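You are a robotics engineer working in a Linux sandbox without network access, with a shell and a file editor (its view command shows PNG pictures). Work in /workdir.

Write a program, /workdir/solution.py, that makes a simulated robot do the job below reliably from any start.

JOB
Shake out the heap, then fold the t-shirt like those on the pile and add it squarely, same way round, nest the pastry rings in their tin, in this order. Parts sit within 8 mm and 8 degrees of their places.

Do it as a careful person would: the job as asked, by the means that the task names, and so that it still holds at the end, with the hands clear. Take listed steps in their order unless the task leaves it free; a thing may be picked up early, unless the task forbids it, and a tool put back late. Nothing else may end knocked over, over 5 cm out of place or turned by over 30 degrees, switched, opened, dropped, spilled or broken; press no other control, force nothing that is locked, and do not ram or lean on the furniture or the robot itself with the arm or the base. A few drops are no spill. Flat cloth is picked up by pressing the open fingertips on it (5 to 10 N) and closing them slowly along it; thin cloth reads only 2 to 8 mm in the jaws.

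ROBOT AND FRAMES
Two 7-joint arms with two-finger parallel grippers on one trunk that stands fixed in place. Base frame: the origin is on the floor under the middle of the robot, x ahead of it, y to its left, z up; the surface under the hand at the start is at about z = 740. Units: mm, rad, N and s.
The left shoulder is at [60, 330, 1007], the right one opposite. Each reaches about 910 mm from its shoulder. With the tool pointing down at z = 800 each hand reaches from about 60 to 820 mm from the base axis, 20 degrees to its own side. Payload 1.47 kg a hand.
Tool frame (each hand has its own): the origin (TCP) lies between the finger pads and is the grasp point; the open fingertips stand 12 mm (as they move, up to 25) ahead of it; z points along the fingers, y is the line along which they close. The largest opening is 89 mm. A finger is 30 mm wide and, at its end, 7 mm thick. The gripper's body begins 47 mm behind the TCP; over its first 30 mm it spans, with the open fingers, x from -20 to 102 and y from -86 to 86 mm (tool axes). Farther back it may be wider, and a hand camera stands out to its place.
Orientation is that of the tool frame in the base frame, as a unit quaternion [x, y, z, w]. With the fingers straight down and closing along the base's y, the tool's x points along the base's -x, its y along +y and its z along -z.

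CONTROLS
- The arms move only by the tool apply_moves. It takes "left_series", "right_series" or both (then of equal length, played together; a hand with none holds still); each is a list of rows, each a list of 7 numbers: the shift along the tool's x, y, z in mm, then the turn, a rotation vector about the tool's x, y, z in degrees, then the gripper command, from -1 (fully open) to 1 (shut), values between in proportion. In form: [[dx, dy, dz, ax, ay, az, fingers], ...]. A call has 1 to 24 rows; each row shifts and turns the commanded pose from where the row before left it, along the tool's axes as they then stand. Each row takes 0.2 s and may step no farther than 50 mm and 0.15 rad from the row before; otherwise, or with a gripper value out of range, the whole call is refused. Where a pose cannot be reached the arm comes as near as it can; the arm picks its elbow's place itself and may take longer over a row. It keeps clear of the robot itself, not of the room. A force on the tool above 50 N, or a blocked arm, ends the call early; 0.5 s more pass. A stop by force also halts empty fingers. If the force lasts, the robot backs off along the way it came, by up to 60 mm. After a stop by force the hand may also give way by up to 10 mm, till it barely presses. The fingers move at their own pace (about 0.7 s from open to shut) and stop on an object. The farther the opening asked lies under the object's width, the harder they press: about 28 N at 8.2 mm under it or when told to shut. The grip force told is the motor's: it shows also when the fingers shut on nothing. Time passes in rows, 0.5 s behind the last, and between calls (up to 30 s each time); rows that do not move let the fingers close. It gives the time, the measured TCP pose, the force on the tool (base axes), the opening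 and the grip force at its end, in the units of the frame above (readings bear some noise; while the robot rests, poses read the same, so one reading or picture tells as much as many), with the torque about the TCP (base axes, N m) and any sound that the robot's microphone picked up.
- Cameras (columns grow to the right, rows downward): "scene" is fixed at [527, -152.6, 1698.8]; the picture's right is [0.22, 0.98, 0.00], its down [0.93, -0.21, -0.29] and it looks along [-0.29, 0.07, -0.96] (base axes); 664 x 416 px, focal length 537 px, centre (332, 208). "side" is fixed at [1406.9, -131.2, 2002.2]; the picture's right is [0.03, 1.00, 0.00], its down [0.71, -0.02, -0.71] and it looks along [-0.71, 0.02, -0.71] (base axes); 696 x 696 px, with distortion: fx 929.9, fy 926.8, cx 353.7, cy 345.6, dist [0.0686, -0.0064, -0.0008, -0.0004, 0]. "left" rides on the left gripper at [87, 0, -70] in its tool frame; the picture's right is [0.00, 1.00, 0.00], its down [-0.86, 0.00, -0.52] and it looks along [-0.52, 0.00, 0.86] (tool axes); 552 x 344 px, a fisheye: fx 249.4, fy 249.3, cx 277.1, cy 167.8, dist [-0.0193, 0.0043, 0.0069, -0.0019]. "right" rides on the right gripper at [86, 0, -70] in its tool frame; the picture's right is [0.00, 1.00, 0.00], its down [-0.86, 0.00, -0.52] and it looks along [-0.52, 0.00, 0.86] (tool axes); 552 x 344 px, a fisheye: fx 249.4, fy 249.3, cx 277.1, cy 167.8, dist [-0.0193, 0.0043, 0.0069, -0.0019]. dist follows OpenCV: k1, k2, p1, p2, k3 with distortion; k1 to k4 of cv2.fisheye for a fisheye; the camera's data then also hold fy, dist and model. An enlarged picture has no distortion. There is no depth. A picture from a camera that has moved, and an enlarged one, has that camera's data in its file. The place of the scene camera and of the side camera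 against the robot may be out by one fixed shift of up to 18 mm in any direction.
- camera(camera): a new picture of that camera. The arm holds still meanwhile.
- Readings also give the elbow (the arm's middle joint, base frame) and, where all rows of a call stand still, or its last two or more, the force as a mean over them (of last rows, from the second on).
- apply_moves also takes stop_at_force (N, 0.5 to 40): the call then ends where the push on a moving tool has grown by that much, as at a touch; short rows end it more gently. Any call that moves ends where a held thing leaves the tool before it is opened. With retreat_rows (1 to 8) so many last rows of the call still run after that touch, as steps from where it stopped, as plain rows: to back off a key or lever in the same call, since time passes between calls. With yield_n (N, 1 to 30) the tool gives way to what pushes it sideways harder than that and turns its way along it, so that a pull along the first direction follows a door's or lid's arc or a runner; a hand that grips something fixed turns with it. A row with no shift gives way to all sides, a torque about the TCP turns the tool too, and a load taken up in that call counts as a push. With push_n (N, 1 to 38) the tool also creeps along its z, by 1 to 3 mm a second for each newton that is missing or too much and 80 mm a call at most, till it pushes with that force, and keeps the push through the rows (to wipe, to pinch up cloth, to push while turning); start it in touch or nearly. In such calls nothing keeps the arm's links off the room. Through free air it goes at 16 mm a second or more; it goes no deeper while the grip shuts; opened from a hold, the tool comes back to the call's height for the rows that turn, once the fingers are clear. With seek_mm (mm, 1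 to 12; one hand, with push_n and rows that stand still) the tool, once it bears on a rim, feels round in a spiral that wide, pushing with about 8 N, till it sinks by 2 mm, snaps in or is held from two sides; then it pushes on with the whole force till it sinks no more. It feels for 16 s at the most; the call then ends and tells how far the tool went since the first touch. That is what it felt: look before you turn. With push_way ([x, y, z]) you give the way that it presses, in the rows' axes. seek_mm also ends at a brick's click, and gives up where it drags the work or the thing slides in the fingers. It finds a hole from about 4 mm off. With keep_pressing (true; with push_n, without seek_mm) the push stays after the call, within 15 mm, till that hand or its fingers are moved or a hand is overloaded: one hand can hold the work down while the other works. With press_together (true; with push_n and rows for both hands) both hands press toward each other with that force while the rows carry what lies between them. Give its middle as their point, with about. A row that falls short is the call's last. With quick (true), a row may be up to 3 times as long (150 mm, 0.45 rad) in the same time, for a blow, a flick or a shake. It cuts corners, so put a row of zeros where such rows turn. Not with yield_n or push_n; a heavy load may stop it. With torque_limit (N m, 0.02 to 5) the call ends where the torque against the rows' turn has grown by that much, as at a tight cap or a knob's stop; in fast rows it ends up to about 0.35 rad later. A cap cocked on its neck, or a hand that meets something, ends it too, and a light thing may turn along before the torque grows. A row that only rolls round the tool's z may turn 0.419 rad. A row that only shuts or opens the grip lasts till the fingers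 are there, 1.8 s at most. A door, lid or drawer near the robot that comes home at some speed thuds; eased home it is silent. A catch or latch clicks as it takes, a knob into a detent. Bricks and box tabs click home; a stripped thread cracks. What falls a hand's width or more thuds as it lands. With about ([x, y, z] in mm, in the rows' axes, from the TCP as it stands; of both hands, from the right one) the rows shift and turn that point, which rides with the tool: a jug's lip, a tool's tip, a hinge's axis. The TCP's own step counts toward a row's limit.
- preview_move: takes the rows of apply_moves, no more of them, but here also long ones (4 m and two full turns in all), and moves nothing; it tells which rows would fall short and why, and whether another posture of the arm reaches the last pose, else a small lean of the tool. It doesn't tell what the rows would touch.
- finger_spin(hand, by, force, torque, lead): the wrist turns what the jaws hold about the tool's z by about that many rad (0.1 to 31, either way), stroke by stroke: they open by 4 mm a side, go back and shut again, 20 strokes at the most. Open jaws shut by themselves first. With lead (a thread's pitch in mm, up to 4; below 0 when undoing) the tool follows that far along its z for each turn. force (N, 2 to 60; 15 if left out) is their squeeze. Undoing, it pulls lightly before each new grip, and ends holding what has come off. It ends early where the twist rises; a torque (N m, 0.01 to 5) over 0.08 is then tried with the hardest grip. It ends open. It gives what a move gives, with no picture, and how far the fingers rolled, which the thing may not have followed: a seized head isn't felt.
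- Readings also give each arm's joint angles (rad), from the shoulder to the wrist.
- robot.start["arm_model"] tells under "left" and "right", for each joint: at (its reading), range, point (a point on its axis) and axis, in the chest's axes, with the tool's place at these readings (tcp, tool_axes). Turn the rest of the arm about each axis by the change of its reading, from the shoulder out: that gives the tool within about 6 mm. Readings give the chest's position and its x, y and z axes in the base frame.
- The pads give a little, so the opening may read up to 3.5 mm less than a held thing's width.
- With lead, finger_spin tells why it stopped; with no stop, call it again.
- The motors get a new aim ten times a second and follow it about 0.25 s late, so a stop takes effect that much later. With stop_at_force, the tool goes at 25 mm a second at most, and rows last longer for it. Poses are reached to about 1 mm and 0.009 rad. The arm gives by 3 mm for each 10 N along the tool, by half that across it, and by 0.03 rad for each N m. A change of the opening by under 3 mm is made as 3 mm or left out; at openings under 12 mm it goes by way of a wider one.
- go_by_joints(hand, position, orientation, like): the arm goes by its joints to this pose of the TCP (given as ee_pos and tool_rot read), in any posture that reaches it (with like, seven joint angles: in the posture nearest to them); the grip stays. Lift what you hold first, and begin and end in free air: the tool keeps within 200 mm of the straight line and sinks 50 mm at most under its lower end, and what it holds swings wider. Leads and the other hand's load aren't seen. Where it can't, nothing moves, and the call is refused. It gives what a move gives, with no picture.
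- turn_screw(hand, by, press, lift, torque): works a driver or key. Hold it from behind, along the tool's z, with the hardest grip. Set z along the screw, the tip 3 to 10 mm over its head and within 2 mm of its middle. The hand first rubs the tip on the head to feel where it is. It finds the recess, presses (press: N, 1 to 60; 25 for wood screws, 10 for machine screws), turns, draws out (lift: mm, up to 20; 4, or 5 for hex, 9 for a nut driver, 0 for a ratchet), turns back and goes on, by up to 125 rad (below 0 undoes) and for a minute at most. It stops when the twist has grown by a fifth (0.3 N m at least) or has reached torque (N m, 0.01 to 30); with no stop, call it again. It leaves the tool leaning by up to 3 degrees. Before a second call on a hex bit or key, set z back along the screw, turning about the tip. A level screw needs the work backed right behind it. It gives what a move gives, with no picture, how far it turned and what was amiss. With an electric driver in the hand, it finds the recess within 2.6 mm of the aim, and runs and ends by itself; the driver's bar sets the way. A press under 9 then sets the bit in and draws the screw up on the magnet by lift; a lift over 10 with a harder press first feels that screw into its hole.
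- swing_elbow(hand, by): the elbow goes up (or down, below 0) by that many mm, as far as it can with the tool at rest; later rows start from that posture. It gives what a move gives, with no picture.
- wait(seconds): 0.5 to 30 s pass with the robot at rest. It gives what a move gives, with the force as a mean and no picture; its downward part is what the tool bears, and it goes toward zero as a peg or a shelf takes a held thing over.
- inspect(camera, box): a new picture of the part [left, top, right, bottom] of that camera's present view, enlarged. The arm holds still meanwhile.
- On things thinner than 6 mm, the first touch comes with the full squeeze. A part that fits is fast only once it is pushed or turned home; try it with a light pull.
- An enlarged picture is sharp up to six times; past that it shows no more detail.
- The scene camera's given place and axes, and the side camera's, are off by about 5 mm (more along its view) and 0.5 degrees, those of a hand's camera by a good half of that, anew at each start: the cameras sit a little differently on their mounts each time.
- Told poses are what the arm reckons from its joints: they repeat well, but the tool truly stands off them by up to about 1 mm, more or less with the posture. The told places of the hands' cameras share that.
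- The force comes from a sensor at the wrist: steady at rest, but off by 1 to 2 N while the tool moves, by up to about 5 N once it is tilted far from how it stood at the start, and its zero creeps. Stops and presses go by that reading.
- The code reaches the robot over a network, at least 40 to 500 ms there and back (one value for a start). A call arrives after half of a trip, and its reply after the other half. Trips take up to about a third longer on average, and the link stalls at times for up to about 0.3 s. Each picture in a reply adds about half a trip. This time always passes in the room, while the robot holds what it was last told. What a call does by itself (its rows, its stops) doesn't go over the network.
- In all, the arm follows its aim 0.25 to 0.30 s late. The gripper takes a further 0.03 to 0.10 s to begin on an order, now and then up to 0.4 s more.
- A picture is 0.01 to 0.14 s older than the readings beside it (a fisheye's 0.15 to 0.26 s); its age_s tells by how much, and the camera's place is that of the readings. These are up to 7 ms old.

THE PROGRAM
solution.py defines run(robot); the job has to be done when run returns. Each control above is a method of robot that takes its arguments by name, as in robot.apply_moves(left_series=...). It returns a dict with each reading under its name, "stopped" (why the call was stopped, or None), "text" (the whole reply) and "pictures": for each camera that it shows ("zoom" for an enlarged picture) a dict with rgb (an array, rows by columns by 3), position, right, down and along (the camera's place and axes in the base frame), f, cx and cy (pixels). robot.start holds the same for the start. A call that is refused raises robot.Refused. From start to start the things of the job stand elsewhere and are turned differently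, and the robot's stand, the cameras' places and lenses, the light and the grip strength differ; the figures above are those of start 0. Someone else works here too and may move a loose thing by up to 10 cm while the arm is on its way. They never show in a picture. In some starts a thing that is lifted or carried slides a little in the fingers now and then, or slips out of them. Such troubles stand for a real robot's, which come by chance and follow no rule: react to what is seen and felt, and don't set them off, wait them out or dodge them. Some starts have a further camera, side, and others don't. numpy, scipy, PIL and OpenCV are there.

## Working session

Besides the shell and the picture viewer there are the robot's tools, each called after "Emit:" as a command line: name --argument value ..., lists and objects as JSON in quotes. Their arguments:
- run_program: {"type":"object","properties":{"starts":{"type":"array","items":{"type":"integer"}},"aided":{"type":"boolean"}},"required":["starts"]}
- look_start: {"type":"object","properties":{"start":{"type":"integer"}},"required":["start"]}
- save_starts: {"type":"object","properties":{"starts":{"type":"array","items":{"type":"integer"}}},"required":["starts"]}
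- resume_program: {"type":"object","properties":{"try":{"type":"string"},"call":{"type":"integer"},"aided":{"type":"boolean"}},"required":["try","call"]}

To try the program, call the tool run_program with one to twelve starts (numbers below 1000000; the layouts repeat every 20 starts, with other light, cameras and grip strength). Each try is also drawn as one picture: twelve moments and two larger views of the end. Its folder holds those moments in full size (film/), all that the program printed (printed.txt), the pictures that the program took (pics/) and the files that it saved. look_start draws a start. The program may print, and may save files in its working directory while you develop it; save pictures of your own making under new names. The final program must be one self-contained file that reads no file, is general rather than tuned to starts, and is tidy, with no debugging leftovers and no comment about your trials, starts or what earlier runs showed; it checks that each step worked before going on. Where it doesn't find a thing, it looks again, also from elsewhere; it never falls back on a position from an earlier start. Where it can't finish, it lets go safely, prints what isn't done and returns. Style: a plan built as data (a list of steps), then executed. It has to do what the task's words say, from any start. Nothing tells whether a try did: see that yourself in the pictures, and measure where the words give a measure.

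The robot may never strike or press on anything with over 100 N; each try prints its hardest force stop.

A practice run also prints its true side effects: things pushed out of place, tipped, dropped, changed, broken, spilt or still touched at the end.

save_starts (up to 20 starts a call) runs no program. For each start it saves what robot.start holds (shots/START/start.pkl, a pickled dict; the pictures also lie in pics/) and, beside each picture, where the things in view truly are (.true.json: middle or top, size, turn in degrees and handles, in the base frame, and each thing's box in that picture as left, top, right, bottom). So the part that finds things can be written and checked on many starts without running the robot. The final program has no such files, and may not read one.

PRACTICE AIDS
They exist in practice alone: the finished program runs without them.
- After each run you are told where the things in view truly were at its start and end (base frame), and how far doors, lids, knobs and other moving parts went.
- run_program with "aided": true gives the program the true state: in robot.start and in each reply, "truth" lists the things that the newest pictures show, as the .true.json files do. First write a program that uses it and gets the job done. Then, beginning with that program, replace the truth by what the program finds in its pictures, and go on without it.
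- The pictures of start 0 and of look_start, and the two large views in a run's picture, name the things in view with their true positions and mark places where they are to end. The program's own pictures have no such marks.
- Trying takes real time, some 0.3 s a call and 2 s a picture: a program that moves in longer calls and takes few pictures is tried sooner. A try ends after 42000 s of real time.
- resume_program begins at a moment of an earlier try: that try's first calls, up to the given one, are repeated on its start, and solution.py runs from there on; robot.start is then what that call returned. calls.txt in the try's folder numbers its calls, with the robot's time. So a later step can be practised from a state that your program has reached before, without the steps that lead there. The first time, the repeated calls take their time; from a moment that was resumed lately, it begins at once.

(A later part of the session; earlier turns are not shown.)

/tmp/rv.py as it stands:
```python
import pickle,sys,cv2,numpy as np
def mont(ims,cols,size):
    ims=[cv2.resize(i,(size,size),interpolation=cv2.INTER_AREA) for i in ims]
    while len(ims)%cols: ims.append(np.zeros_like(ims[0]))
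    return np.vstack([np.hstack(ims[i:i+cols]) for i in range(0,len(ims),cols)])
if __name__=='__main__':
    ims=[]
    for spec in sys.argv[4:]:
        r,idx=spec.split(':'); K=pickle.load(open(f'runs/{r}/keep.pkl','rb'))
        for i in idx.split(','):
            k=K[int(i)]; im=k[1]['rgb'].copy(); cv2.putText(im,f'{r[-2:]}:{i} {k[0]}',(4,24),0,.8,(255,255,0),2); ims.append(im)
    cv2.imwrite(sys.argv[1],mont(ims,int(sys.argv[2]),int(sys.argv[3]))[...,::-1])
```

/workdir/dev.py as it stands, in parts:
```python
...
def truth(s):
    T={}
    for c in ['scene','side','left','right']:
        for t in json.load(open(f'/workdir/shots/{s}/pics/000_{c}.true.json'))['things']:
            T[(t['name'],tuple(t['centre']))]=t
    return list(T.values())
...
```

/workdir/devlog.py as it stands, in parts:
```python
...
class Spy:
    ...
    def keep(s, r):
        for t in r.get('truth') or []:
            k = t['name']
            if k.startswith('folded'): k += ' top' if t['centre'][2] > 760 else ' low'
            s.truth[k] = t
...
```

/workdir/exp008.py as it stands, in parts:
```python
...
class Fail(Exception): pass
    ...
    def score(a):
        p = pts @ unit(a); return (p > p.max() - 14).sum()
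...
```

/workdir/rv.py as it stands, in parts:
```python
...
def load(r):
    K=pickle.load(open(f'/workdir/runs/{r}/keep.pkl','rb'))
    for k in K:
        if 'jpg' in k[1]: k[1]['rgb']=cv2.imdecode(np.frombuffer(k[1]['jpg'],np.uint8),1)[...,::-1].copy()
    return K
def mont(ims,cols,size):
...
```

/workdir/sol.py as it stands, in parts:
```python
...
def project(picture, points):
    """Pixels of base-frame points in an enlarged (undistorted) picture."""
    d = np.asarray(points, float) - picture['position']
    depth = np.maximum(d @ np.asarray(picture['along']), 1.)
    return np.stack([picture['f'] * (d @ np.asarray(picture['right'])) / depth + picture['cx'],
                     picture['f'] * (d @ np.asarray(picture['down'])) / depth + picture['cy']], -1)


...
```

```bash
cd /workdir; cat rv.py; cat dev.py | head -60; python3 - <<'E'
import json
t=json.load(open('/workdir/start0/pics/000_scene.true.json')) if False else None
from dev import truth
for x in truth(0): 
    if 'ring' in x['name']: print(x)
E
```

```text
"""rv.py out cols size run:idx,idx-idx,tag ... : montage of kept pictures"""
import pickle,sys,cv2,numpy as np
def load(r):
    K=pickle.load(open(f'/workdir/runs/{r}/keep.pkl','rb'))
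    for k in K:
        if 'jpg' in k[1]: k[1]['rgb']=cv2.imdecode(np.frombuffer(k[1]['jpg'],np.uint8),1)[...,::-1].copy()
    return K
def mont(ims,cols,size):
    def fit(i):
        s=size/max(i.shape[:2]); i=cv2.resize(i,None,fx=s,fy=s,interpolation=cv2.INTER_AREA if s<1 else cv2.INTER_CUBIC); return i[:size,:size]
    ims=[fit(i) for i in ims]; rows=[]
    for n in range(0,len(ims),cols):
        part=ims[n:n+cols]; row=np.zeros((max(i.shape[0] for i in part),size*cols,3),np.uint8)
        for j,i in enumerate(part): row[:i.shape[0],j*size:j*size+i.shape[1]]=i
        rows.append(row)
    return np.vstack(rows)
def pick(K,idx):
    out=[]
    for i in idx.split(','):
        if i.lstrip('-').isdigit(): out.append(int(i)%len(K))
        elif i[0].isdigit(): a,b=i.split('-'); out+=range(int(a),min(int(b)+1,len(K)))
        else: out+=[n for n,k in enumerate(K) if k[0].startswith(i)]
    return out
if __name__=='__main__':
    ims=[]
    for spec in sys.argv[4:]:
        r,idx=spec.split(':'); K=load(r)
        for i in pick(K,idx):
            k=K[i]; im=k[1]['rgb'].copy(); cv2.putText(im,f'{r.split("start")[1]}:{i} {k[0][:14]}',(4,24),0,.8,(255,255,0),2); ims.append(im)
    cv2.imwrite(sys.argv[1],mont(ims,int(sys.argv[2]),int(sys.argv[3]))[...,::-1])
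import json, pickle, numpy as np, cv2
from PIL import Image
def loadpic(path):
    path=path.replace('.png','')
    d=json.load(open(path+'.json'))
    for k in ('position','right','down','along','dist'):
        if k in d: d[k]=np.array(d[k],float)
    d['rgb']=np.array(Image.open(path+'.png').convert('RGB'))
    return d
def start(s): return pickle.load(open(f'/workdir/shots/{s}/start.pkl','rb'))
def truth(s):
    T={}
    for c in ['scene','side','left','right']:
        for t in json.load(open(f'/workdir/shots/{s}/pics/000_{c}.true.json'))['things']:
            T[(t['name'],tuple(t['centre']))]=t
    return list(T.values())
def project(pic,P):
    d=np.asarray(P,float)-pic['position']
    x,y,z=d@pic['right'],d@pic['down'],d@pic['along']
    k=pic.get('dist')
    if pic.get('model')=='fisheye':
        r=np.hypot(x,y)+1e-9; t=np.arctan2(r,z)
        s=t*(1+k[0]*t**2+k[1]*t**4+k[2]*t**6+k[3]*t**8)/r
        u,v=x*s,y*s
    else:
        z=np.maximum(z,1e-3); u,v=x/z,y/z
        if k is not None:
            r2=u*u+v*v; s=1+k[0]*r2+k[1]*r2**2+k[4]*r2**3
            u,v=u*s+2*k[2]*u*v+k[3]*(r2+2*u*u), v*s+k[2]*(r2+2*v*v)+2*k[3]*u*v
    return np.stack([pic['f']*u+pic['cx'],pic.get('fy',pic['f'])*v+pic['cy']],-1)
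def ortho(pic,z=740,x=(150,950),y=(-850,250),res=1.0,grid=True):
    X,Y=np.meshgrid(np.arange(x[1],x[0],-res),np.arange(y[1],y[0],-res),indexing='ij')
    uv=project(pic,np.stack([X,Y,np.full_like(X,z)],-1)).astype(np.float32)
    im=cv2.remap(pic['rgb'],uv[...,0],uv[...,1],cv2.INTER_LINEAR)
    if grid:
        for gx in range(int(np.ceil(x[0]/100))*100,x[1],100):
            r=int((x[1]-gx)/res); im[r:r+1,::4]=(255,255,0); cv2.putText(im,str(gx),(2,r-2),0,.4,(255,255,0))
        for gy in range(int(np.ceil(y[0]/100))*100,y[1],100):
            c=int((y[1]-gy)/res); im[::4,c:c+1]=(255,255,0); cv2.putText(im,str(gy),(c+2,12),0,.4,(255,255,0))
    return im
import re, glob, ast
def shots(run):
    """list of (pic path, truth corners, neck) for camera calls of a run (log.txt)"""
    L=open(f'/workdir/runs/{run}/log.txt').read().split('\n'); out=[]
    files=[f for f in sorted(glob.glob(f'/workdir/runs/{run}/pics/*.png')) if not f.split('/')[-1].startswith('000')]
    k=0
    for i,l in enumerate(L):
        m=re.match(r'#(\d+) (camera|inspect)',l)
        if m:
            t=re.match(r'\s+truth (\[\[.*\]\]) neck (\[.*?\])',L[i+1]) if i+1<len(L) else None
            if k<len(files): out.append((files[k],np.array(ast.literal_eval(t[1])) if t else None,np.array(ast.literal_eval(t[2])) if t else None,int(m[1])))
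            k+=1
    return out
def marked(f,c,n,flip=True,crop=None):
    p=loadpic(f); im=p['rgb'].copy()
    if c is not None:
        uv=project(p,np.vstack([c,n]))
        for (u,v),col in zip(uv,[(0,255,0),(0,255,255),(255,255,0),(255,128,0),(255,255,255)]):
            cv2.circle(im,(int(u),int(v)),3,col,-1)
    if crop: im=im[:,crop[0]:crop[1]]
{'name': 'ring tin', 'centre': [440.0, -21.0, 751.0], 'size': [70.0, 70.0, 22.0], 'yaw': -74.0, 'tilt': 0, 'foot_top_z': [740.0, 762.0], 'box': [436, 89, 474, 133]}
{'name': 'largest pastry ring', 'centre': [464.0, 102.0, 756.0], 'size': [58.0, 58.0, 32.0], 'yaw': -84.0, 'tilt': 0, 'foot_top_z': [740.0, 772.0], 'box': [478, 111, 507, 146]}
{'name': 'large pastry ring', 'centre': [304.0, -40.0, 756.0], 'size': [48.0, 48.0, 32.0], 'yaw': -67.0, 'tilt': 0, 'foot_top_z': [740.0, 772.0], 'box': [441, 16, 483, 60]}
{'name': 'medium pastry ring', 'centre': [263.0, 65.0, 756.0], 'size': [39.0, 39.0, 32.0], 'yaw': -96.0, 'tilt': 0, 'foot_top_z': [740.0, 772.0], 'box': [482, 11, 519, 52]}
{'name': 'small pastry ring', 'centre': [393.0, 164.0, 756.0], 'size': [29.0, 29.0, 32.0], 'yaw': -84.0, 'tilt': 0, 'foot_top_z': [740.0, 772.0], 'box': [506, 92, 526, 113]}
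{'name': 'smallest pastry ring', 'centre': [395.0, 75.0, 756.0], 'size': [20.0, 20.0, 32.0], 'yaw': -80.0, 'tilt': 0, 'foot_top_z': [740.0, 772.0], 'box': [484, 89, 502, 105]}
```

```bash
cd /workdir; python3 - <<'E'
import pickle,cv2,numpy as np,sol
from rv import mont
ims=[]
for s in (4,6,1):
    K=pickle.load(open(f'runs/009_start{s}/keep.pkl','rb'))
    for tag,p,tr,tcp,q in K:
        if tag.startswith('hold'):
            t=tr[tag.split()[1]+' pastry ring']
            print(s,tag,np.round(np.array(t['centre'])-tcp,1),t['tilt'])
            ims.append(p['rgb'].copy())
cv2.imwrite('/tmp/a.png',mont(ims,5,330)[...,::-1])
E
```

```text
4 hold smallest [  1.5  -0.1 -24.6] 1
4 hold small [  0.7   0.5 -28. ] 0
4 hold medium [ -1.7   0.2 -26.3] 0
4 hold large [ -0.3   0.8 -25.7] 1
4 hold largest [  1.1   2.8 -23.3] 1
6 hold smallest [ -0.7   1.5 -27.7] 0
6 hold small [  0.2   0.2 -27.6] 1
6 hold medium [ -0.6   0.2 -26.1] 0
6 hold large [ -1.6  -0.5 -24.7] 0
6 hold largest [ -0.1  -0.5 -24.2] 1
1 hold largest [ -0.5  -0.3 -26.8] 0
1 hold large [  0.3  -1.4 -28.3] 0
1 hold medium [  0.1  -0.4 -29.8] 0
1 hold small [ -4.7   0.4 -27. ] 15
1 hold smallest [  0.1   0.  -29.9] 1
```

View /tmp/a.png

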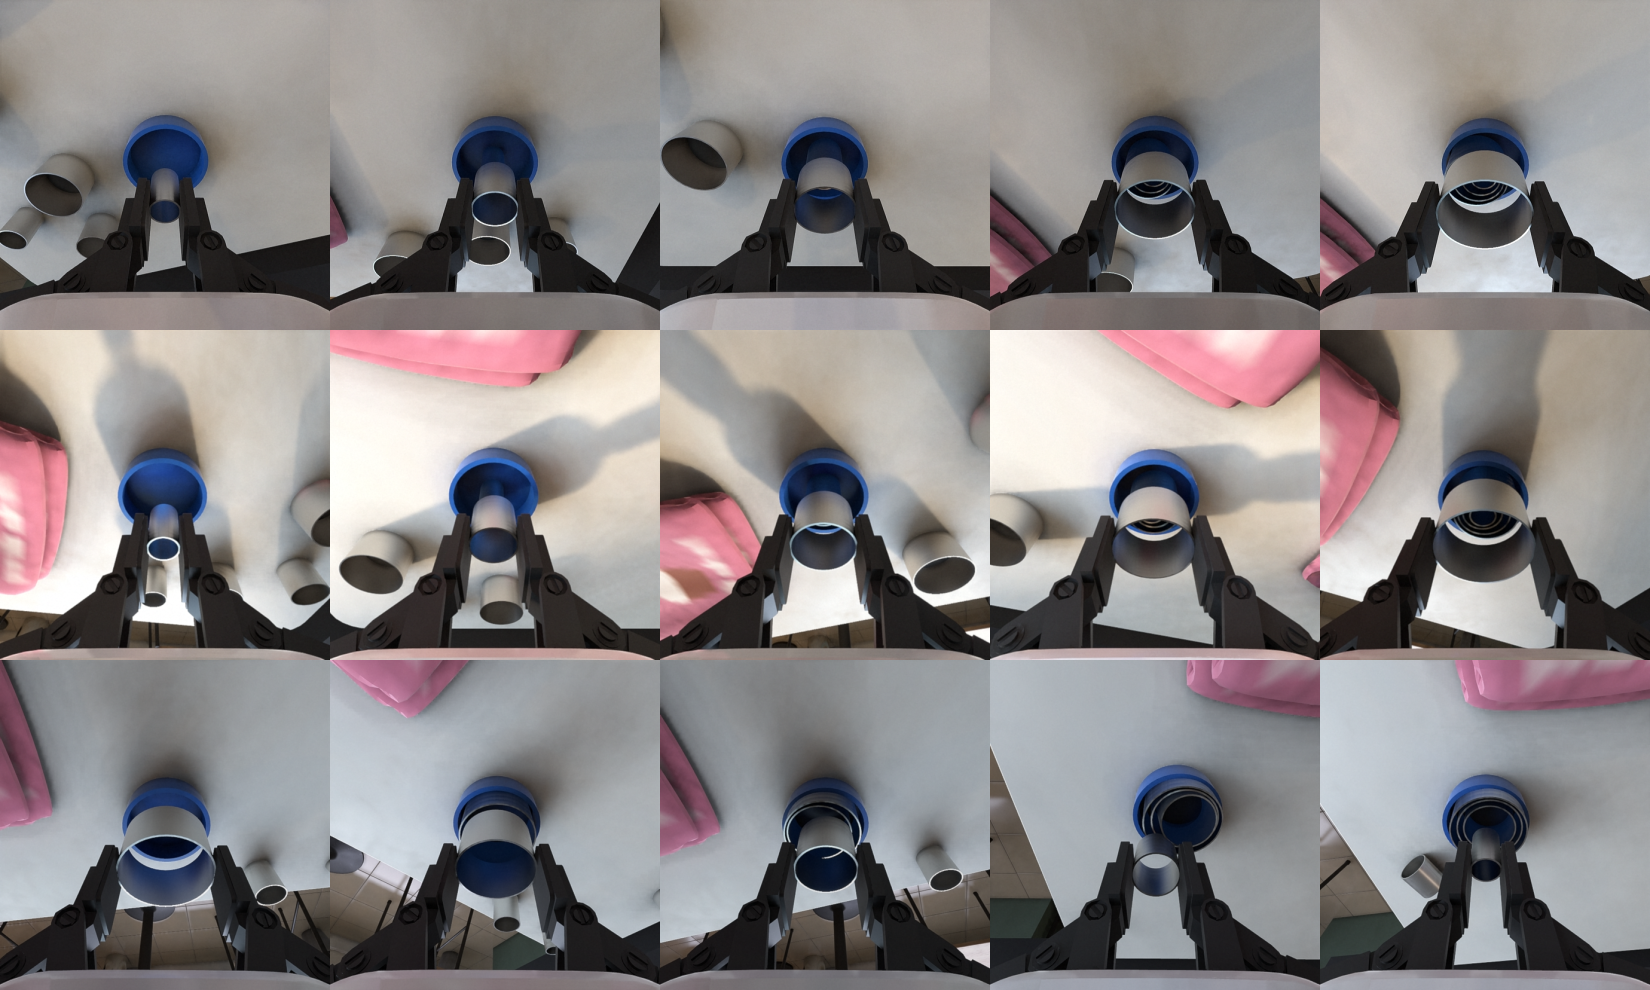

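```bash
cd /workdir; for s in 1 3 5; do echo == $s; grep -E "^(GRIP|SET|NOW|     text)" runs/009_start$s/log.txt | tail -22| cut -c1-330 | sed -e 's/ pastry ring//g' -e "s/'//g" -e 's/\.0//g'; done; grep -n -A14 "GRIP small " runs/009_start1/log.txt | cut -c1-220
```

```text
== 1
GRIP largest 57.2 17.9
     text: left joints allow a turn about the tools z of: [2.443, -4.887] | stopped in row 4 (left hand): the force on the tool changed by as much as was asked; the commanded pose now lies on the rows line, as far along as the tool got
SET largest False [-0.7, 0.6, 1.7] [0.2, 0, 0.7]
NOW {ring tin: [489, 75, 751], largest: [488, 75, 760], large: [325, -51, 756], medium: [263, 26, 756], small: [404, 158, 756], smallest: [326, 161, 756]}
GRIP large 47.9 18.1
     text: left joints allow a turn about the tools z of: [3.491, -3.491] | stopped in row 3 (left hand): the force on the tool changed by as much as was asked; the commanded pose now lies on the rows line, as far along as the tool got
SET large False [-0.3, -0.9, 3.9] [-0.2, 0.3, 0.4]
NOW {ring tin: [490, 74, 751], largest: [491, 71, 760], large: [493, 69, 760], medium: [263, 26, 756], small: [404, 158, 756], smallest: [326, 161, 756]}
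GRIP medium 38.2 17.8
     text: left joints allow a turn about the tools z of: [1.396, -5.236] | stopped in row 2 (left hand): the force on the tool changed by as much as was asked; the commanded pose now lies on the rows line, as far along as the tool got
SET medium False [-0.4, 0, 24.9] [-0.2, -0.1, 0.7]
NOW {ring tin: [490, 74, 751], largest: [491, 71, 760], large: [493, 69, 760], medium: [494, 67, 782], small: [404, 158, 756], smallest: [326, 161, 756]}
GRIP small 28.8 18.3
     text: left joints allow a turn about the tools z of: [3.491, -3.142] | stopped in row 2 (left hand): the force on the tool changed by as much as was asked; the commanded pose now lies on the rows line, as far along as the tool got
SET small False [-0.3, -0.1, 24.4] [-0.1, 0.3, 0.3]
NOW {ring tin: [498, 57, 751], largest: [501, 54, 760], large: [503, 53, 760], medium: [504, 53, 760], small: [444, 130, 755], smallest: [326, 161, 756]}
GRIP smallest 18.7 19.4
     text: left joints allow a turn about the tools z of: [3.316, -3.316] | stopped in row 3 (left hand): the force on the tool changed by as much as was asked; the commanded pose now lies on the rows line, as far along as the tool got
SET smallest False [0, 0.8, 3.5] [-0.1, 0.3, 0.8]
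NOW {ring tin: [498, 57, 751], largest: [501, 54, 760], large: [503, 53, 760], medium: [504, 53, 760], small: [444, 130, 755], smallest: [498, 58, 760]}
== 3
     text: right hand out of reach, approached as far as the arm can: row 6 (row 6: the arm would meet the other arm; short by 18 mm and 0 rad) | left joints allow a turn about the tools z of: [4.712, -1.396] | right joints allow a turn about the tools z of: [3.316, -0.524]
GRIP largest 56.8 18.4
     text: left joints allow a turn about the tools z of: [4.712, -2.793] | stopped in row 4 (left hand): the force on the tool changed by as much as was asked; the commanded pose now lies on the rows line, as far along as the tool got
SET largest False [0.3, 0.2, 2.6] [0.5, 0.2, 0.1]
NOW {ring tin: [384, -54, 751], largest: [384, -54, 760], large: [293, -50, 756], medium: [262, 59, 756], small: [352, 136, 756], smallest: [360, 66, 756]}
GRIP large 44.4 0
     text: left joints allow a turn about the tools z of: [4.363, -2.443] | stopped in row 3 (left hand): the force on the tool changed by as much as was asked; the commanded pose now lies on the rows line, as far along as the tool got
SET large False [-0.7, -0.4, 4] [0.2, 0.3, 0.9]
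NOW {ring tin: [384, -54, 751], largest: [384, -54, 760], large: [291, -17, 764], medium: [262, 59, 756], small: [352, 136, 756], smallest: [360, 66, 756]}
GRIP medium 38.9 18.1
     text: left joints allow a turn about the tools z of: [3.142, -3.665] | stopped in row 3 (left hand): the force on the tool changed by as much as was asked; the commanded pose now lies on the rows line, as far along as the tool got
SET medium False [0.4, 1, 3.6] [0.6, 0.2, 0.9]
NOW {ring tin: [384, -54, 751], largest: [384, -54, 760], large: [291, -17, 764], medium: [384, -53, 760], small: [352, 136, 756], smallest: [360, 66, 756]}
GRIP small 29.2 18.3
     text: left joints allow a turn about the tools z of: [2.443, -4.363] | stopped in row 3 (left hand): the force on the tool changed by as much as was asked; the commanded pose now lies on the rows line, as far along as the tool got
SET small False [-0.8, 1.1, 3.5] [0, 0.5, 1.1]
NOW {ring tin: [384, -54, 751], largest: [384, -54, 760], large: [291, -17, 764], medium: [384, -53, 760], small: [383, -52, 760], smallest: [360, 66, 756]}
GRIP smallest 19.6 18.5
     text: left joints allow a turn about the tools z of: [1.92, -4.712] | stopped in row 2 (left hand): the force on the tool changed by as much as was asked; the commanded pose now lies on the rows line, as far along as the tool got
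SET smallest False [-0.7, -0.1, 25] [0.2, 0.2, -0.2]
NOW {ring tin: [384, -54, 751], largest: [384, -54, 760], large: [291, -17, 764], medium: [384, -53, 760], small: [383, -52, 760], smallest: [383, -47, 783]}
== 5
     text: left hand out of reach, approached as far as the arm can: row 4 (row 4: the arm would meet the other arm; short by 29 mm and 0 rad) | left joints allow a turn about the tools z of: [3.84, -0.349] | right joints allow a turn about the tools z of: [0.175, -0.175]
     text: left hand out of reach, approached as far as the arm can: row 1 (row 1: the arm would meet the other arm; short by 31 mm and 0 rad) | left joints allow a turn about the tools z of: [1.396, -0.349] | right joints allow a turn about the tools z of: [0.349, -0.175]
GRIP largest 56.8 19.1
SET largest True [-0.3, -0.3, 0.1] [-0.1, 0.1, 0.4]
NOW {ring tin: [405, -54, 751], largest: [405, -55, 760], large: [323, -22, 756], medium: [315, 64, 756], small: [408, 138, 756], smallest: [284, 160, 756]}
GRIP large 46.8 16.6
     text: left joints allow a turn about the tools z of: [2.967, -3.84] | stopped in row 2 (left hand): the force on the tool changed by as much as was asked; the commanded pose now lies on the rows line, as far along as the tool got
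SET large False [0.3, 0.1, 2.2] [-0.2, -0.3, 0.5]
NOW {ring tin: [405, -54, 751], largest: [405, -54, 760], large: [403, -54, 760], medium: [315, 64, 756], small: [408, 138, 756], smallest: [284, 160, 756]}
GRIP medium 38.4 18.4
     text: left joints allow a turn about the tools z of: [2.967, -4.363] | stopped in row 3 (left hand): the force on the tool changed by as much as was asked; the commanded pose now lies on the rows line, as far along as the tool got
SET medium False [0.2, 0, 4] [-0.1, -0.2, 0.7]
NOW {ring tin: [405, -54, 751], largest: [405, -54, 760], large: [404, -54, 760], medium: [405, -54, 760], small: [408, 138, 756], smallest: [284, 160, 756]}
GRIP small 29.2 18.7
     text: left joints allow a turn about the tools z of: [3.665, -3.142] | stopped in row 3 (left hand): the force on the tool changed by as much as was asked; the commanded pose now lies on the rows line, as far along as the tool got
SET small False [-0.1, 0.5, 3.5] [-0.2, 0, 1.1]
NOW {ring tin: [405, -54, 751], largest: [405, -54, 760], large: [404, -54, 760], medium: [405, -54, 760], small: [404, -53, 760], smallest: [284, 160, 756]}
     text: left hand out of reach, approached as far as the arm can: row 3 (row 3: the arm would meet the robots body; short by 55 mm and 0.175 rad) | left joints allow a turn about the tools z of: [2.443, 0]
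GRIP smallest 19.2 18.6
     text: left joints allow a turn about the tools z of: [3.491, -3.316] | stopped in row 2 (left hand): the force on the tool changed by as much as was asked; the commanded pose now lies on the rows line, as far along as the tool got
SET smallest False [0.9, 0.8, 21.3] [0, 0.2, 0.1]
NOW {ring tin: [405, -54, 751], largest: [405, -54, 760], large: [404, -54, 760], medium: [405, -54, 760], small: [404, -53, 760], smallest: [403, -51, 760]}
176:GRIP small 28.8 18.3
177-#69 apply_moves 12s t=111.8 {'quick': True} 
178-     left 5 [489.7, 73.6, 826.0] F [-0.2, 0.3, -0.1] open 28.1 q [-2.0, -0.4, 2.5, 2.1, 0.3, 0.8, 0.3]
179-#70 inspect 3s t=111.8 {'camera': 'left', 'box': [127, 20, 427, 320]} 
180-     truth {"centre": [494, -325, 775], "corners": [[490, -434, 744], [580, -385, 754], [505, -231, 744], [404, -271, 741]], "top_z": 861, "own_corners": [[428, -321, 741], [486, -320, 741], [528, -420, 741], [439, -
181-#71 apply_moves 9s t=113.3 {'stop_at_force': 3} STOP stopped in row 2 (left hand): the force on the tool changed by as much as was asked; the commanded pose now lies on the row's line, as far along as the tool got
182-     left 3 [489.7, 73.9, 821.7] F [-0.1, 0.3, 0.3] open 28.1 q [-2.0, -0.4, 2.5, 2.1, 0.3, 0.8, 0.3]
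183-     text: left joints allow a turn about the tool's z of: [3.491, -3.142] | stopped in row 2 (left hand): the force on the tool changed by as much as was asked; the commanded pose now lies on the row's line, as far 
184-SET small False [-0.3, -0.1, 24.4] [-0.1, 0.3, 0.3]
185-#72 apply_moves 11s t=115.2 {} 
186-     left 4 [490.1, 74.0, 836.0] F [-0.2, 0.3, 0.0] open 34.9 q [-1.9, -0.3, 2.5, 2.1, 0.3, 0.8, 0.3]
187-#73 apply_moves 6s t=116.5 {'quick': True} 
188-     left 2 [435.9, 74.5, 842.6] F [-0.1, 0.5, -0.1] open 88.6 q [-1.4, -0.0, 2.1, 2.5, -0.6, 0.3, 1.2]
189-#74 inspect 2s t=116.5 {'camera': 'left', 'box': [147, 3, 407, 263]} 
190-     truth {"centre": [494, -325, 775], "corners": [[490, -434, 744], [580, -385, 754], [505, -231, 744], [404, -271, 741]], "top_z": 861, "own_corners": [[428, -321, 741], [486, -320, 741], [528, -420, 741], [439, -
```

```bash
cd /workdir; python3 - <<'E'
import pickle,cv2,numpy as np,sol
from rv import mont
from dev import truth
ims=[]
for s in range(7):
    K=pickle.load(open(f'runs/009_start{s}/keep.pkl','rb'))
    ims.append(K[0][1]['rgb'].copy())
ims.append(K[1][1]['rgb'].copy())
cv2.imwrite('/tmp/a.png',mont(ims,4,420)[...,::-1])
for s in range(20):
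    T=[t for t in truth(s) if 'ring' in t['name']]
    P=np.array([t['centre'][:2] for t in T]); R=np.array([t['size'][0]/2 for t in T])
    D=np.linalg.norm(P[:,None]-P,axis=2)-R[:,None]-R+np.eye(len(P))*1e3
    r=np.linalg.norm(P-sol.SHOULDER['left'][:2],axis=1)
    print(s,len(T),sorted(R*2),'gap',round(D.min()),'radius',round(r.min()),round(r.max()),P.min(0),P.max(0))
E
```

```text
0 6 [np.float64(20.0), np.float64(29.0), np.float64(39.0), np.float64(48.0), np.float64(58.0), np.float64(70.0)] gap 35 radius 334 517 [263. -40.] [464. 164.]
1 6 [np.float64(20.0), np.float64(29.0), np.float64(39.0), np.float64(48.0), np.float64(58.0), np.float64(70.0)] gap 47 radius 315 499 [263. -51.] [489. 161.]
2 6 [np.float64(20.0), np.float64(29.0), np.float64(39.0), np.float64(48.0), np.float64(58.0), np.float64(70.0)] gap 24 radius 368 499 [284. -33.] [428. 148.]
3 6 [np.float64(20.0), np.float64(29.0), np.float64(39.0), np.float64(48.0), np.float64(58.0), np.float64(70.0)] gap 30 radius 338 502 [262. -54.] [428. 136.]
4 6 [np.float64(20.0), np.float64(29.0), np.float64(39.0), np.float64(48.0), np.float64(58.0), np.float64(70.0)] gap 30 radius 312 515 [303. -61.] [502. 135.]
5 6 [np.float64(20.0), np.float64(29.0), np.float64(39.0), np.float64(48.0), np.float64(58.0), np.float64(70.0)] gap 28 radius 281 516 [284. -54.] [408. 160.]
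6 6 [np.float64(20.0), np.float64(29.0), np.float64(39.0), np.float64(48.0), np.float64(58.0), np.float64(70.0)] gap 26 radius 367 545 [298. -40.] [467. 165.]
7 6 [np.float64(20.0), np.float64(29.0), np.float64(39.0), np.float64(48.0), np.float64(58.0), np.float64(70.0)] gap 25 radius 272 484 [251. -33.] [390. 169.]
8 6 [np.float64(20.0), np.float64(29.0), np.float64(39.0), np.float64(48.0), np.float64(58.0), np.float64(70.0)] gap 28 radius 327 470 [280. -41.] [433. 170.]
9 6 [np.float64(20.0), np.float64(29.0), np.float64(39.0), np.float64(48.0), np.float64(58.0), np.float64(70.0)] gap 39 radius 310 518 [303. -75.] [486. 138.]
10 6 [np.float64(20.0), np.float64(29.0), np.float64(39.0), np.float64(48.0), np.float64(58.0), np.float64(70.0)] gap 27 radius 304 487 [286. -26.] [399. 162.]
11 6 [np.float64(20.0), np.float64(29.0), np.float64(39.0), np.float64(48.0), np.float64(58.0), np.float64(70.0)] gap 25 radius 309 542 [304. -69.] [468. 140.]
12 6 [np.float64(20.0), np.float64(29.0), np.float64(39.0), np.float64(48.0), np.float64(58.0), np.float64(70.0)] gap 29 radius 379 524 [249. -44.] [483. 166.]
13 6 [np.float64(20.0), np.float64(29.0), np.float64(39.0), np.float64(48.0), np.float64(58.0), np.float64(70.0)] gap 37 radius 328 500 [269. -50.] [446. 161.]
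14 6 [np.float64(20.0), np.float64(29.0), np.float64(39.0), np.float64(48.0), np.float64(58.0), np.float64(70.0)] gap 42 radius 324 506 [273. -41.] [493. 156.]
15 6 [np.float64(20.0), np.float64(29.0), np.float64(39.0), np.float64(48.0), np.float64(58.0), np.float64(70.0)] gap 22 radius 389 513 [298. -55.] [456. 161.]
16 6 [np.float64(20.0), np.float64(29.0), np.float64(39.0), np.float64(48.0), np.float64(58.0), np.float64(70.0)] gap 34 radius 293 496 [284. -24.] [407. 148.]
17 6 [np.float64(20.0), np.float64(29.0), np.float64(39.0), np.float64(48.0), np.float64(58.0), np.float64(70.0)] gap 41 radius 362 546 [282. -80.] [503. 152.]
18 6 [np.float64(20.0), np.float64(29.0), np.float64(39.0), np.float64(48.0), np.float64(58.0), np.float64(70.0)] gap 25 radius 322 494 [278. -79.] [385. 160.]
19 6 [np.float64(20.0), np.float64(29.0), np.float64(39.0), np.float64(48.0), np.float64(58.0), np.float64(70.0)] gap 27 radius 291 512 [284. -75.] [430. 159.]
```

View /tmp/a.png

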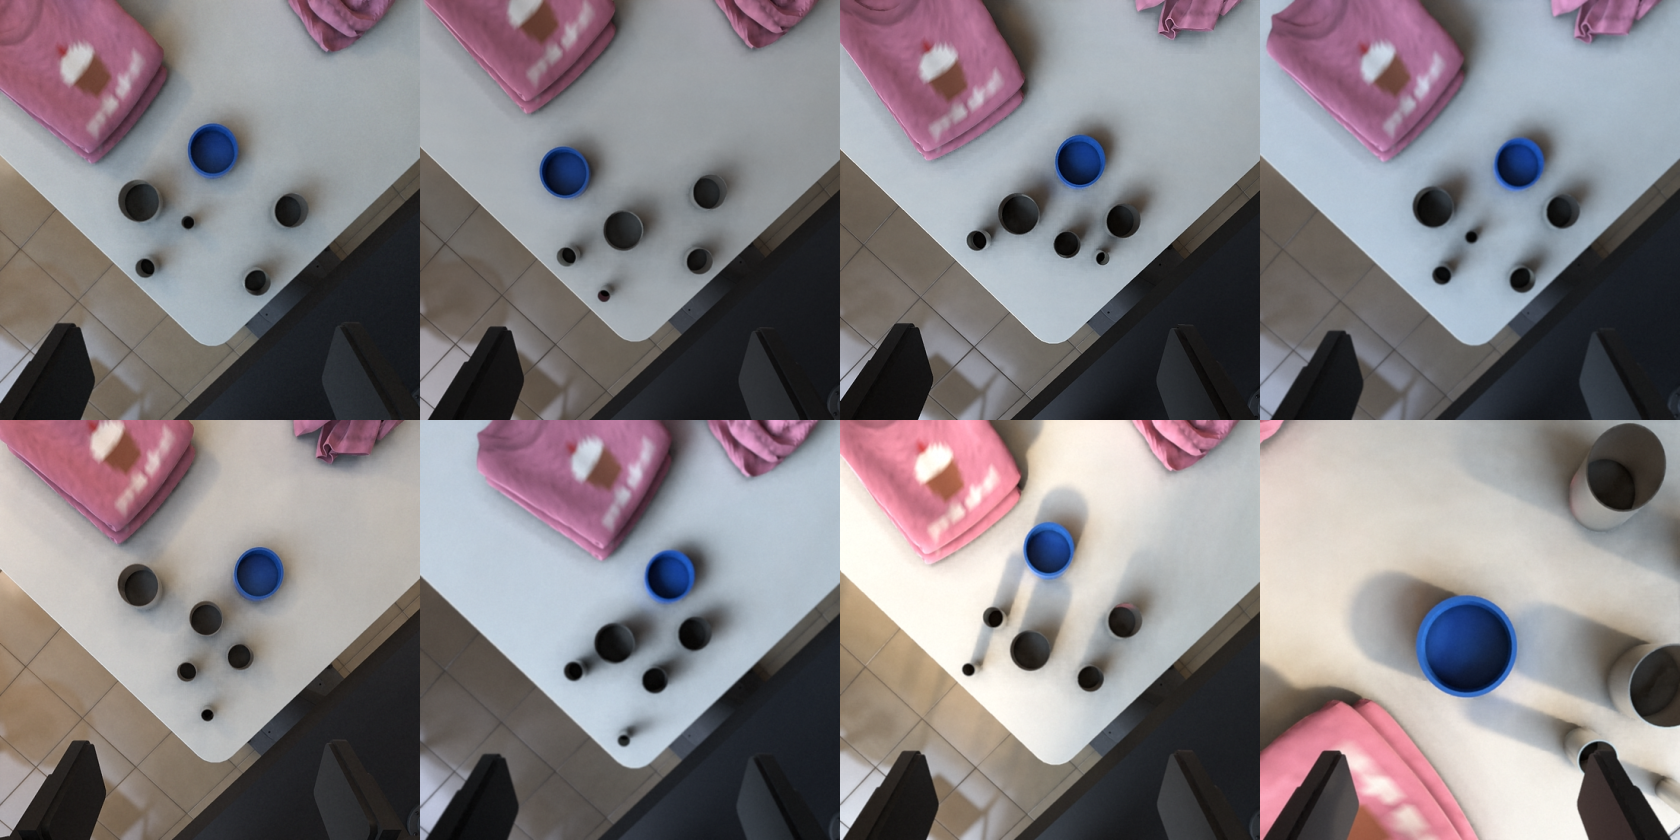

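```bash
mkdir -p /workdir/viz; cd /workdir; cat > ringtest.py <<'E'
import sys; sys.path.insert(0,'/workdir')
from sol import *
from scipy.signal import fftconvolve
import pickle
class Edges:
    def __init__(self, picture, xy, z, reach, cell, blur, knee):
        steps = np.arange(-reach, reach + cell / 2, cell)
        self.cell, self.xy = cell, np.asarray(xy) + np.stack(np.meshgrid(steps, steps, indexing='ij'), -1)
        pixels = project(picture, np.dstack([self.xy, np.full(self.xy.shape[:2], z)])).astype(np.float32)
        self.rgb = cv2.remap(picture['rgb'].astype(np.float32), pixels[..., 0], pixels[..., 1], cv2.INTER_CUBIC, borderMode=cv2.BORDER_REPLICATE).clip(0)
        shade = cv2.GaussianBlur(np.log(self.rgb[..., :2].mean(2) + 12), (0, 0), blur / cell)
        gx, gy = np.gradient(shade, cell)
        self.strength, self.way = np.tanh(np.hypot(gx, gy) / knee), np.exp(1j * np.arctan2(gy, gx))
    def circles(self, radii, orders):
        steps = self.cell * np.arange(-int(max(radii) / self.cell) - 2, int(max(radii) / self.cell) + 3)
        offset = steps[:, None] + 1j * steps
        band = sum(np.maximum(1 - abs(abs(offset) - r) / self.cell, 0) for r in radii)
        return np.mean([fftconvolve(self.strength * self.way ** n, band / band.sum() * np.exp(-1j * n * np.angle(-offset)), 'same').real for n in orders], 0)
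    def best(self, score):
        i=np.unravel_index(np.argmax(score),score.shape); return self.xy[i],score[i]
D={'largest':58,'large':48.5,'medium':39,'small':29.5,'smallest':20}
def load(s):
    K=pickle.load(open(f'/workdir/runs/009_start{s}/keep.pkl','rb'))
    return [(tag,{a:np.array(b) for a,b in p.items()},tr,tcp,q) for tag,p,tr,tcp,q in K]
if __name__=='__main__':
  for knee,orders,dr in [(.03,(1,),0),(.06,(1,),0),(.06,(1,2,4),0),(.1,(1,2,4),0),(.06,(1,2,4),-.7)]:
    print('knee',knee,orders,dr)
    for s in range(7):
        tag,p,tr,tcp,q=load(s)[0]
        e=Edges(p,(390,40),772,220,1.,.8,knee); out=[]
        for n,d in D.items():
            sc=e.circles([d/2+dr],orders); t=np.array(tr[n+' pastry ring']['centre'][:2]); near=np.linalg.norm(e.xy-t,axis=2)<12
            tin=np.linalg.norm(e.xy-tr['ring tin']['centre'][:2],axis=2)<38
            c,v=e.best(np.where(near,sc,0)); _,w=e.best(np.where(near|tin,0,sc)); out.append('%4.1f,%4.1f %.2f/%.2f'%(*(c-t),v,w))
        print(s,' | '.join(out))
E
python3 ringtest.py
```

```text
knee 0.03 (1,) 0
0  4.0, 0.0 1.00/0.69 |  3.0,-1.0 0.98/0.95 |  3.0, 0.0 0.91/0.94 |  4.0, 1.0 0.99/0.94 |  4.0,-1.0 0.99/0.94
1  0.0,-7.0 0.89/0.67 |  2.0,-4.0 0.86/0.79 |  2.0,-1.0 0.92/0.95 |  3.0,-3.0 0.96/0.94 |  2.0,-3.0 0.95/0.97
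2  4.0,-6.0 0.84/0.65 |  5.0,-3.0 0.91/0.75 |  6.0, 1.0 0.90/0.82 |  7.0,-1.0 1.00/0.75 |  5.0, 0.0 0.84/0.82
3  0.0, 3.0 0.87/0.68 |  1.0, 2.0 0.90/0.97 |  1.0, 0.0 0.76/0.97 |  0.0, 1.0 0.99/0.98 |  0.0, 1.0 0.98/0.96
4  1.0,-2.0 0.88/0.88 |  3.0, 0.0 0.86/0.88 |  2.0,-1.0 0.93/0.83 |  2.0,-1.0 0.96/0.71 |  3.0,-3.0 0.99/0.74
5 -4.0,-1.0 0.91/0.74 | -2.0, 1.0 0.91/0.93 | -1.0, 5.0 0.92/0.98 | -2.0, 4.0 0.98/0.97 | -2.0, 4.0 0.98/0.98
6  1.0, 0.0 0.95/0.67 |  2.0,-2.0 0.87/0.85 |  1.0, 0.0 0.94/0.96 |  1.0, 0.0 0.97/0.96 |  1.0, 0.0 0.99/0.97
knee 0.06 (1,) 0
0  4.0, 0.0 0.98/0.49 |  3.0,-1.0 0.94/0.91 |  3.0, 0.0 0.87/0.91 |  4.0, 1.0 0.96/0.94 |  4.0,-1.0 0.97/0.93
1  1.0,-6.0 0.77/0.50 |  1.0,-1.0 0.75/0.71 |  2.0,-1.0 0.86/0.90 |  3.0,-3.0 0.89/0.91 |  2.0,-3.0 0.92/0.96
2  4.0,-6.0 0.74/0.51 |  5.0,-2.0 0.87/0.62 |  6.0, 0.0 0.88/0.81 |  7.0,-1.0 0.99/0.65 |  5.0, 0.0 0.83/0.83
3 -1.0,-3.0 0.75/0.53 |  1.0, 2.0 0.84/0.93 |  1.0, 0.0 0.74/0.91 |  0.0, 1.0 0.95/0.98 |  0.0, 1.0 0.95/0.95
4  0.0,-2.0 0.78/0.71 |  3.0, 0.0 0.76/0.78 |  2.0,-1.0 0.84/0.76 |  2.0,-1.0 0.90/0.67 |  3.0,-3.0 0.97/0.60
5 -4.0,-1.0 0.82/0.57 | -2.0, 4.0 0.85/0.86 | -1.0, 5.0 0.86/0.96 | -2.0, 4.0 0.93/0.96 | -2.0, 4.0 0.96/0.98
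6  1.0, 0.0 0.90/0.51 |  2.0,-1.0 0.79/0.74 |  2.0, 0.0 0.91/0.93 |  1.0, 0.0 0.96/0.91 |  1.0, 0.0 0.98/0.96
knee 0.06 (1, 2, 4) 0
0  4.0, 0.0 0.96/0.41 |  3.0,-1.0 0.91/0.86 |  3.0,-1.0 0.87/0.83 |  4.0, 1.0 0.93/0.88 |  4.0,-1.0 0.93/0.80
1  1.0,-2.0 0.69/0.43 |  1.0,-1.0 0.74/0.62 |  2.0,-1.0 0.82/0.83 |  2.0,-3.0 0.84/0.85 |  2.0,-3.0 0.85/0.85
2  7.0,-1.0 0.79/0.38 |  5.0,-1.0 0.83/0.54 |  6.0, 0.0 0.89/0.75 |  7.0,-1.0 0.98/0.51 |  5.0,-1.0 0.82/0.75
3  0.0, 1.0 0.77/0.40 |  1.0, 2.0 0.80/0.88 |  1.0, 0.0 0.80/0.82 |  0.0, 1.0 0.91/0.89 |  0.0, 1.0 0.86/0.83
4  0.0,-2.0 0.76/0.61 |  3.0, 0.0 0.70/0.69 |  3.0,-1.0 0.79/0.68 |  2.0,-1.0 0.85/0.64 |  3.0,-3.0 0.94/0.62
5 -2.0, 3.0 0.74/0.41 | -2.0, 4.0 0.84/0.71 | -1.0, 5.0 0.82/0.84 | -2.0, 4.0 0.88/0.87 | -2.0, 4.0 0.87/0.89
6  1.0, 0.0 0.87/0.40 |  2.0, 0.0 0.76/0.61 |  2.0, 0.0 0.88/0.84 |  1.0, 0.0 0.92/0.84 |  1.0, 0.0 0.94/0.87
knee 0.1 (1, 2, 4) 0
0  4.0, 0.0 0.91/0.36 |  3.0,-1.0 0.84/0.81 |  3.0,-1.0 0.83/0.77 |  4.0, 0.0 0.89/0.86 |  4.0,-1.0 0.88/0.80
1  1.0,-3.0 0.64/0.37 |  1.0,-1.0 0.66/0.53 |  2.0,-1.0 0.74/0.76 |  2.0,-3.0 0.76/0.81 |  2.0,-3.0 0.80/0.83
2  7.0,-2.0 0.76/0.33 |  5.0,-1.0 0.81/0.53 |  6.0, 0.0 0.86/0.72 |  7.0,-1.0 0.96/0.49 |  5.0,-1.0 0.82/0.74
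3  0.0, 1.0 0.71/0.35 |  1.0, 1.0 0.74/0.82 |  1.0, 0.0 0.75/0.75 |  0.0, 1.0 0.83/0.87 |  0.0, 1.0 0.80/0.81
4  0.0,-2.0 0.66/0.50 |  2.0,-1.0 0.61/0.61 |  3.0,-2.0 0.69/0.63 |  2.0,-2.0 0.79/0.60 |  3.0,-3.0 0.90/0.61
5 -2.0, 3.0 0.70/0.36 | -2.0, 4.0 0.79/0.64 | -2.0, 4.0 0.73/0.79 | -2.0, 4.0 0.80/0.83 | -2.0, 4.0 0.81/0.88
6  1.0, 0.0 0.79/0.34 |  2.0, 0.0 0.71/0.54 |  2.0, 0.0 0.82/0.78 |  1.0, 0.0 0.89/0.79 |  1.0, 0.0 0.91/0.86
knee 0.06 (1, 2, 4) -0.7
0  4.0, 0.0 0.98/0.45 |  3.0,-1.0 0.96/0.75 |  3.0,-1.0 0.90/0.73 |  4.0, 0.0 0.99/0.74 |  4.0,-1.0 0.98/0.73
1  2.0,-1.0 0.88/0.45 |  2.0,-1.0 0.88/0.47 |  3.0,-1.0 0.96/0.76 |  2.0,-3.0 0.97/0.78 |  2.0,-3.0 0.97/0.78
2  7.0,-1.0 0.84/0.40 |  5.0,-1.0 0.84/0.50 |  6.0, 0.0 0.96/0.65 |  7.0,-1.0 0.98/0.44 |  5.0,-1.0 0.84/0.65
3  0.0, 2.0 0.87/0.43 |  1.0, 2.0 0.88/0.73 |  1.0, 0.0 0.84/0.83 |  0.0, 1.0 0.98/0.89 |  0.0, 1.0 0.95/0.76
4  0.0,-1.0 0.95/0.65 |  3.0, 0.0 0.92/0.74 |  3.0,-1.0 0.95/0.50 |  2.0,-2.0 0.97/0.47 |  3.0,-3.0 0.99/0.48
5 -2.0, 3.0 0.78/0.43 | -2.0, 5.0 0.87/0.53 | -1.0, 5.0 0.93/0.78 | -2.0, 4.0 0.96/0.74 | -2.0, 4.0 0.93/0.86
6  1.0, 0.0 0.96/0.43 |  2.0, 0.0 0.77/0.50 |  2.0, 0.0 0.96/0.75 |  1.0, 0.0 0.98/0.63 |  1.0, 0.0 0.99/0.77
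```

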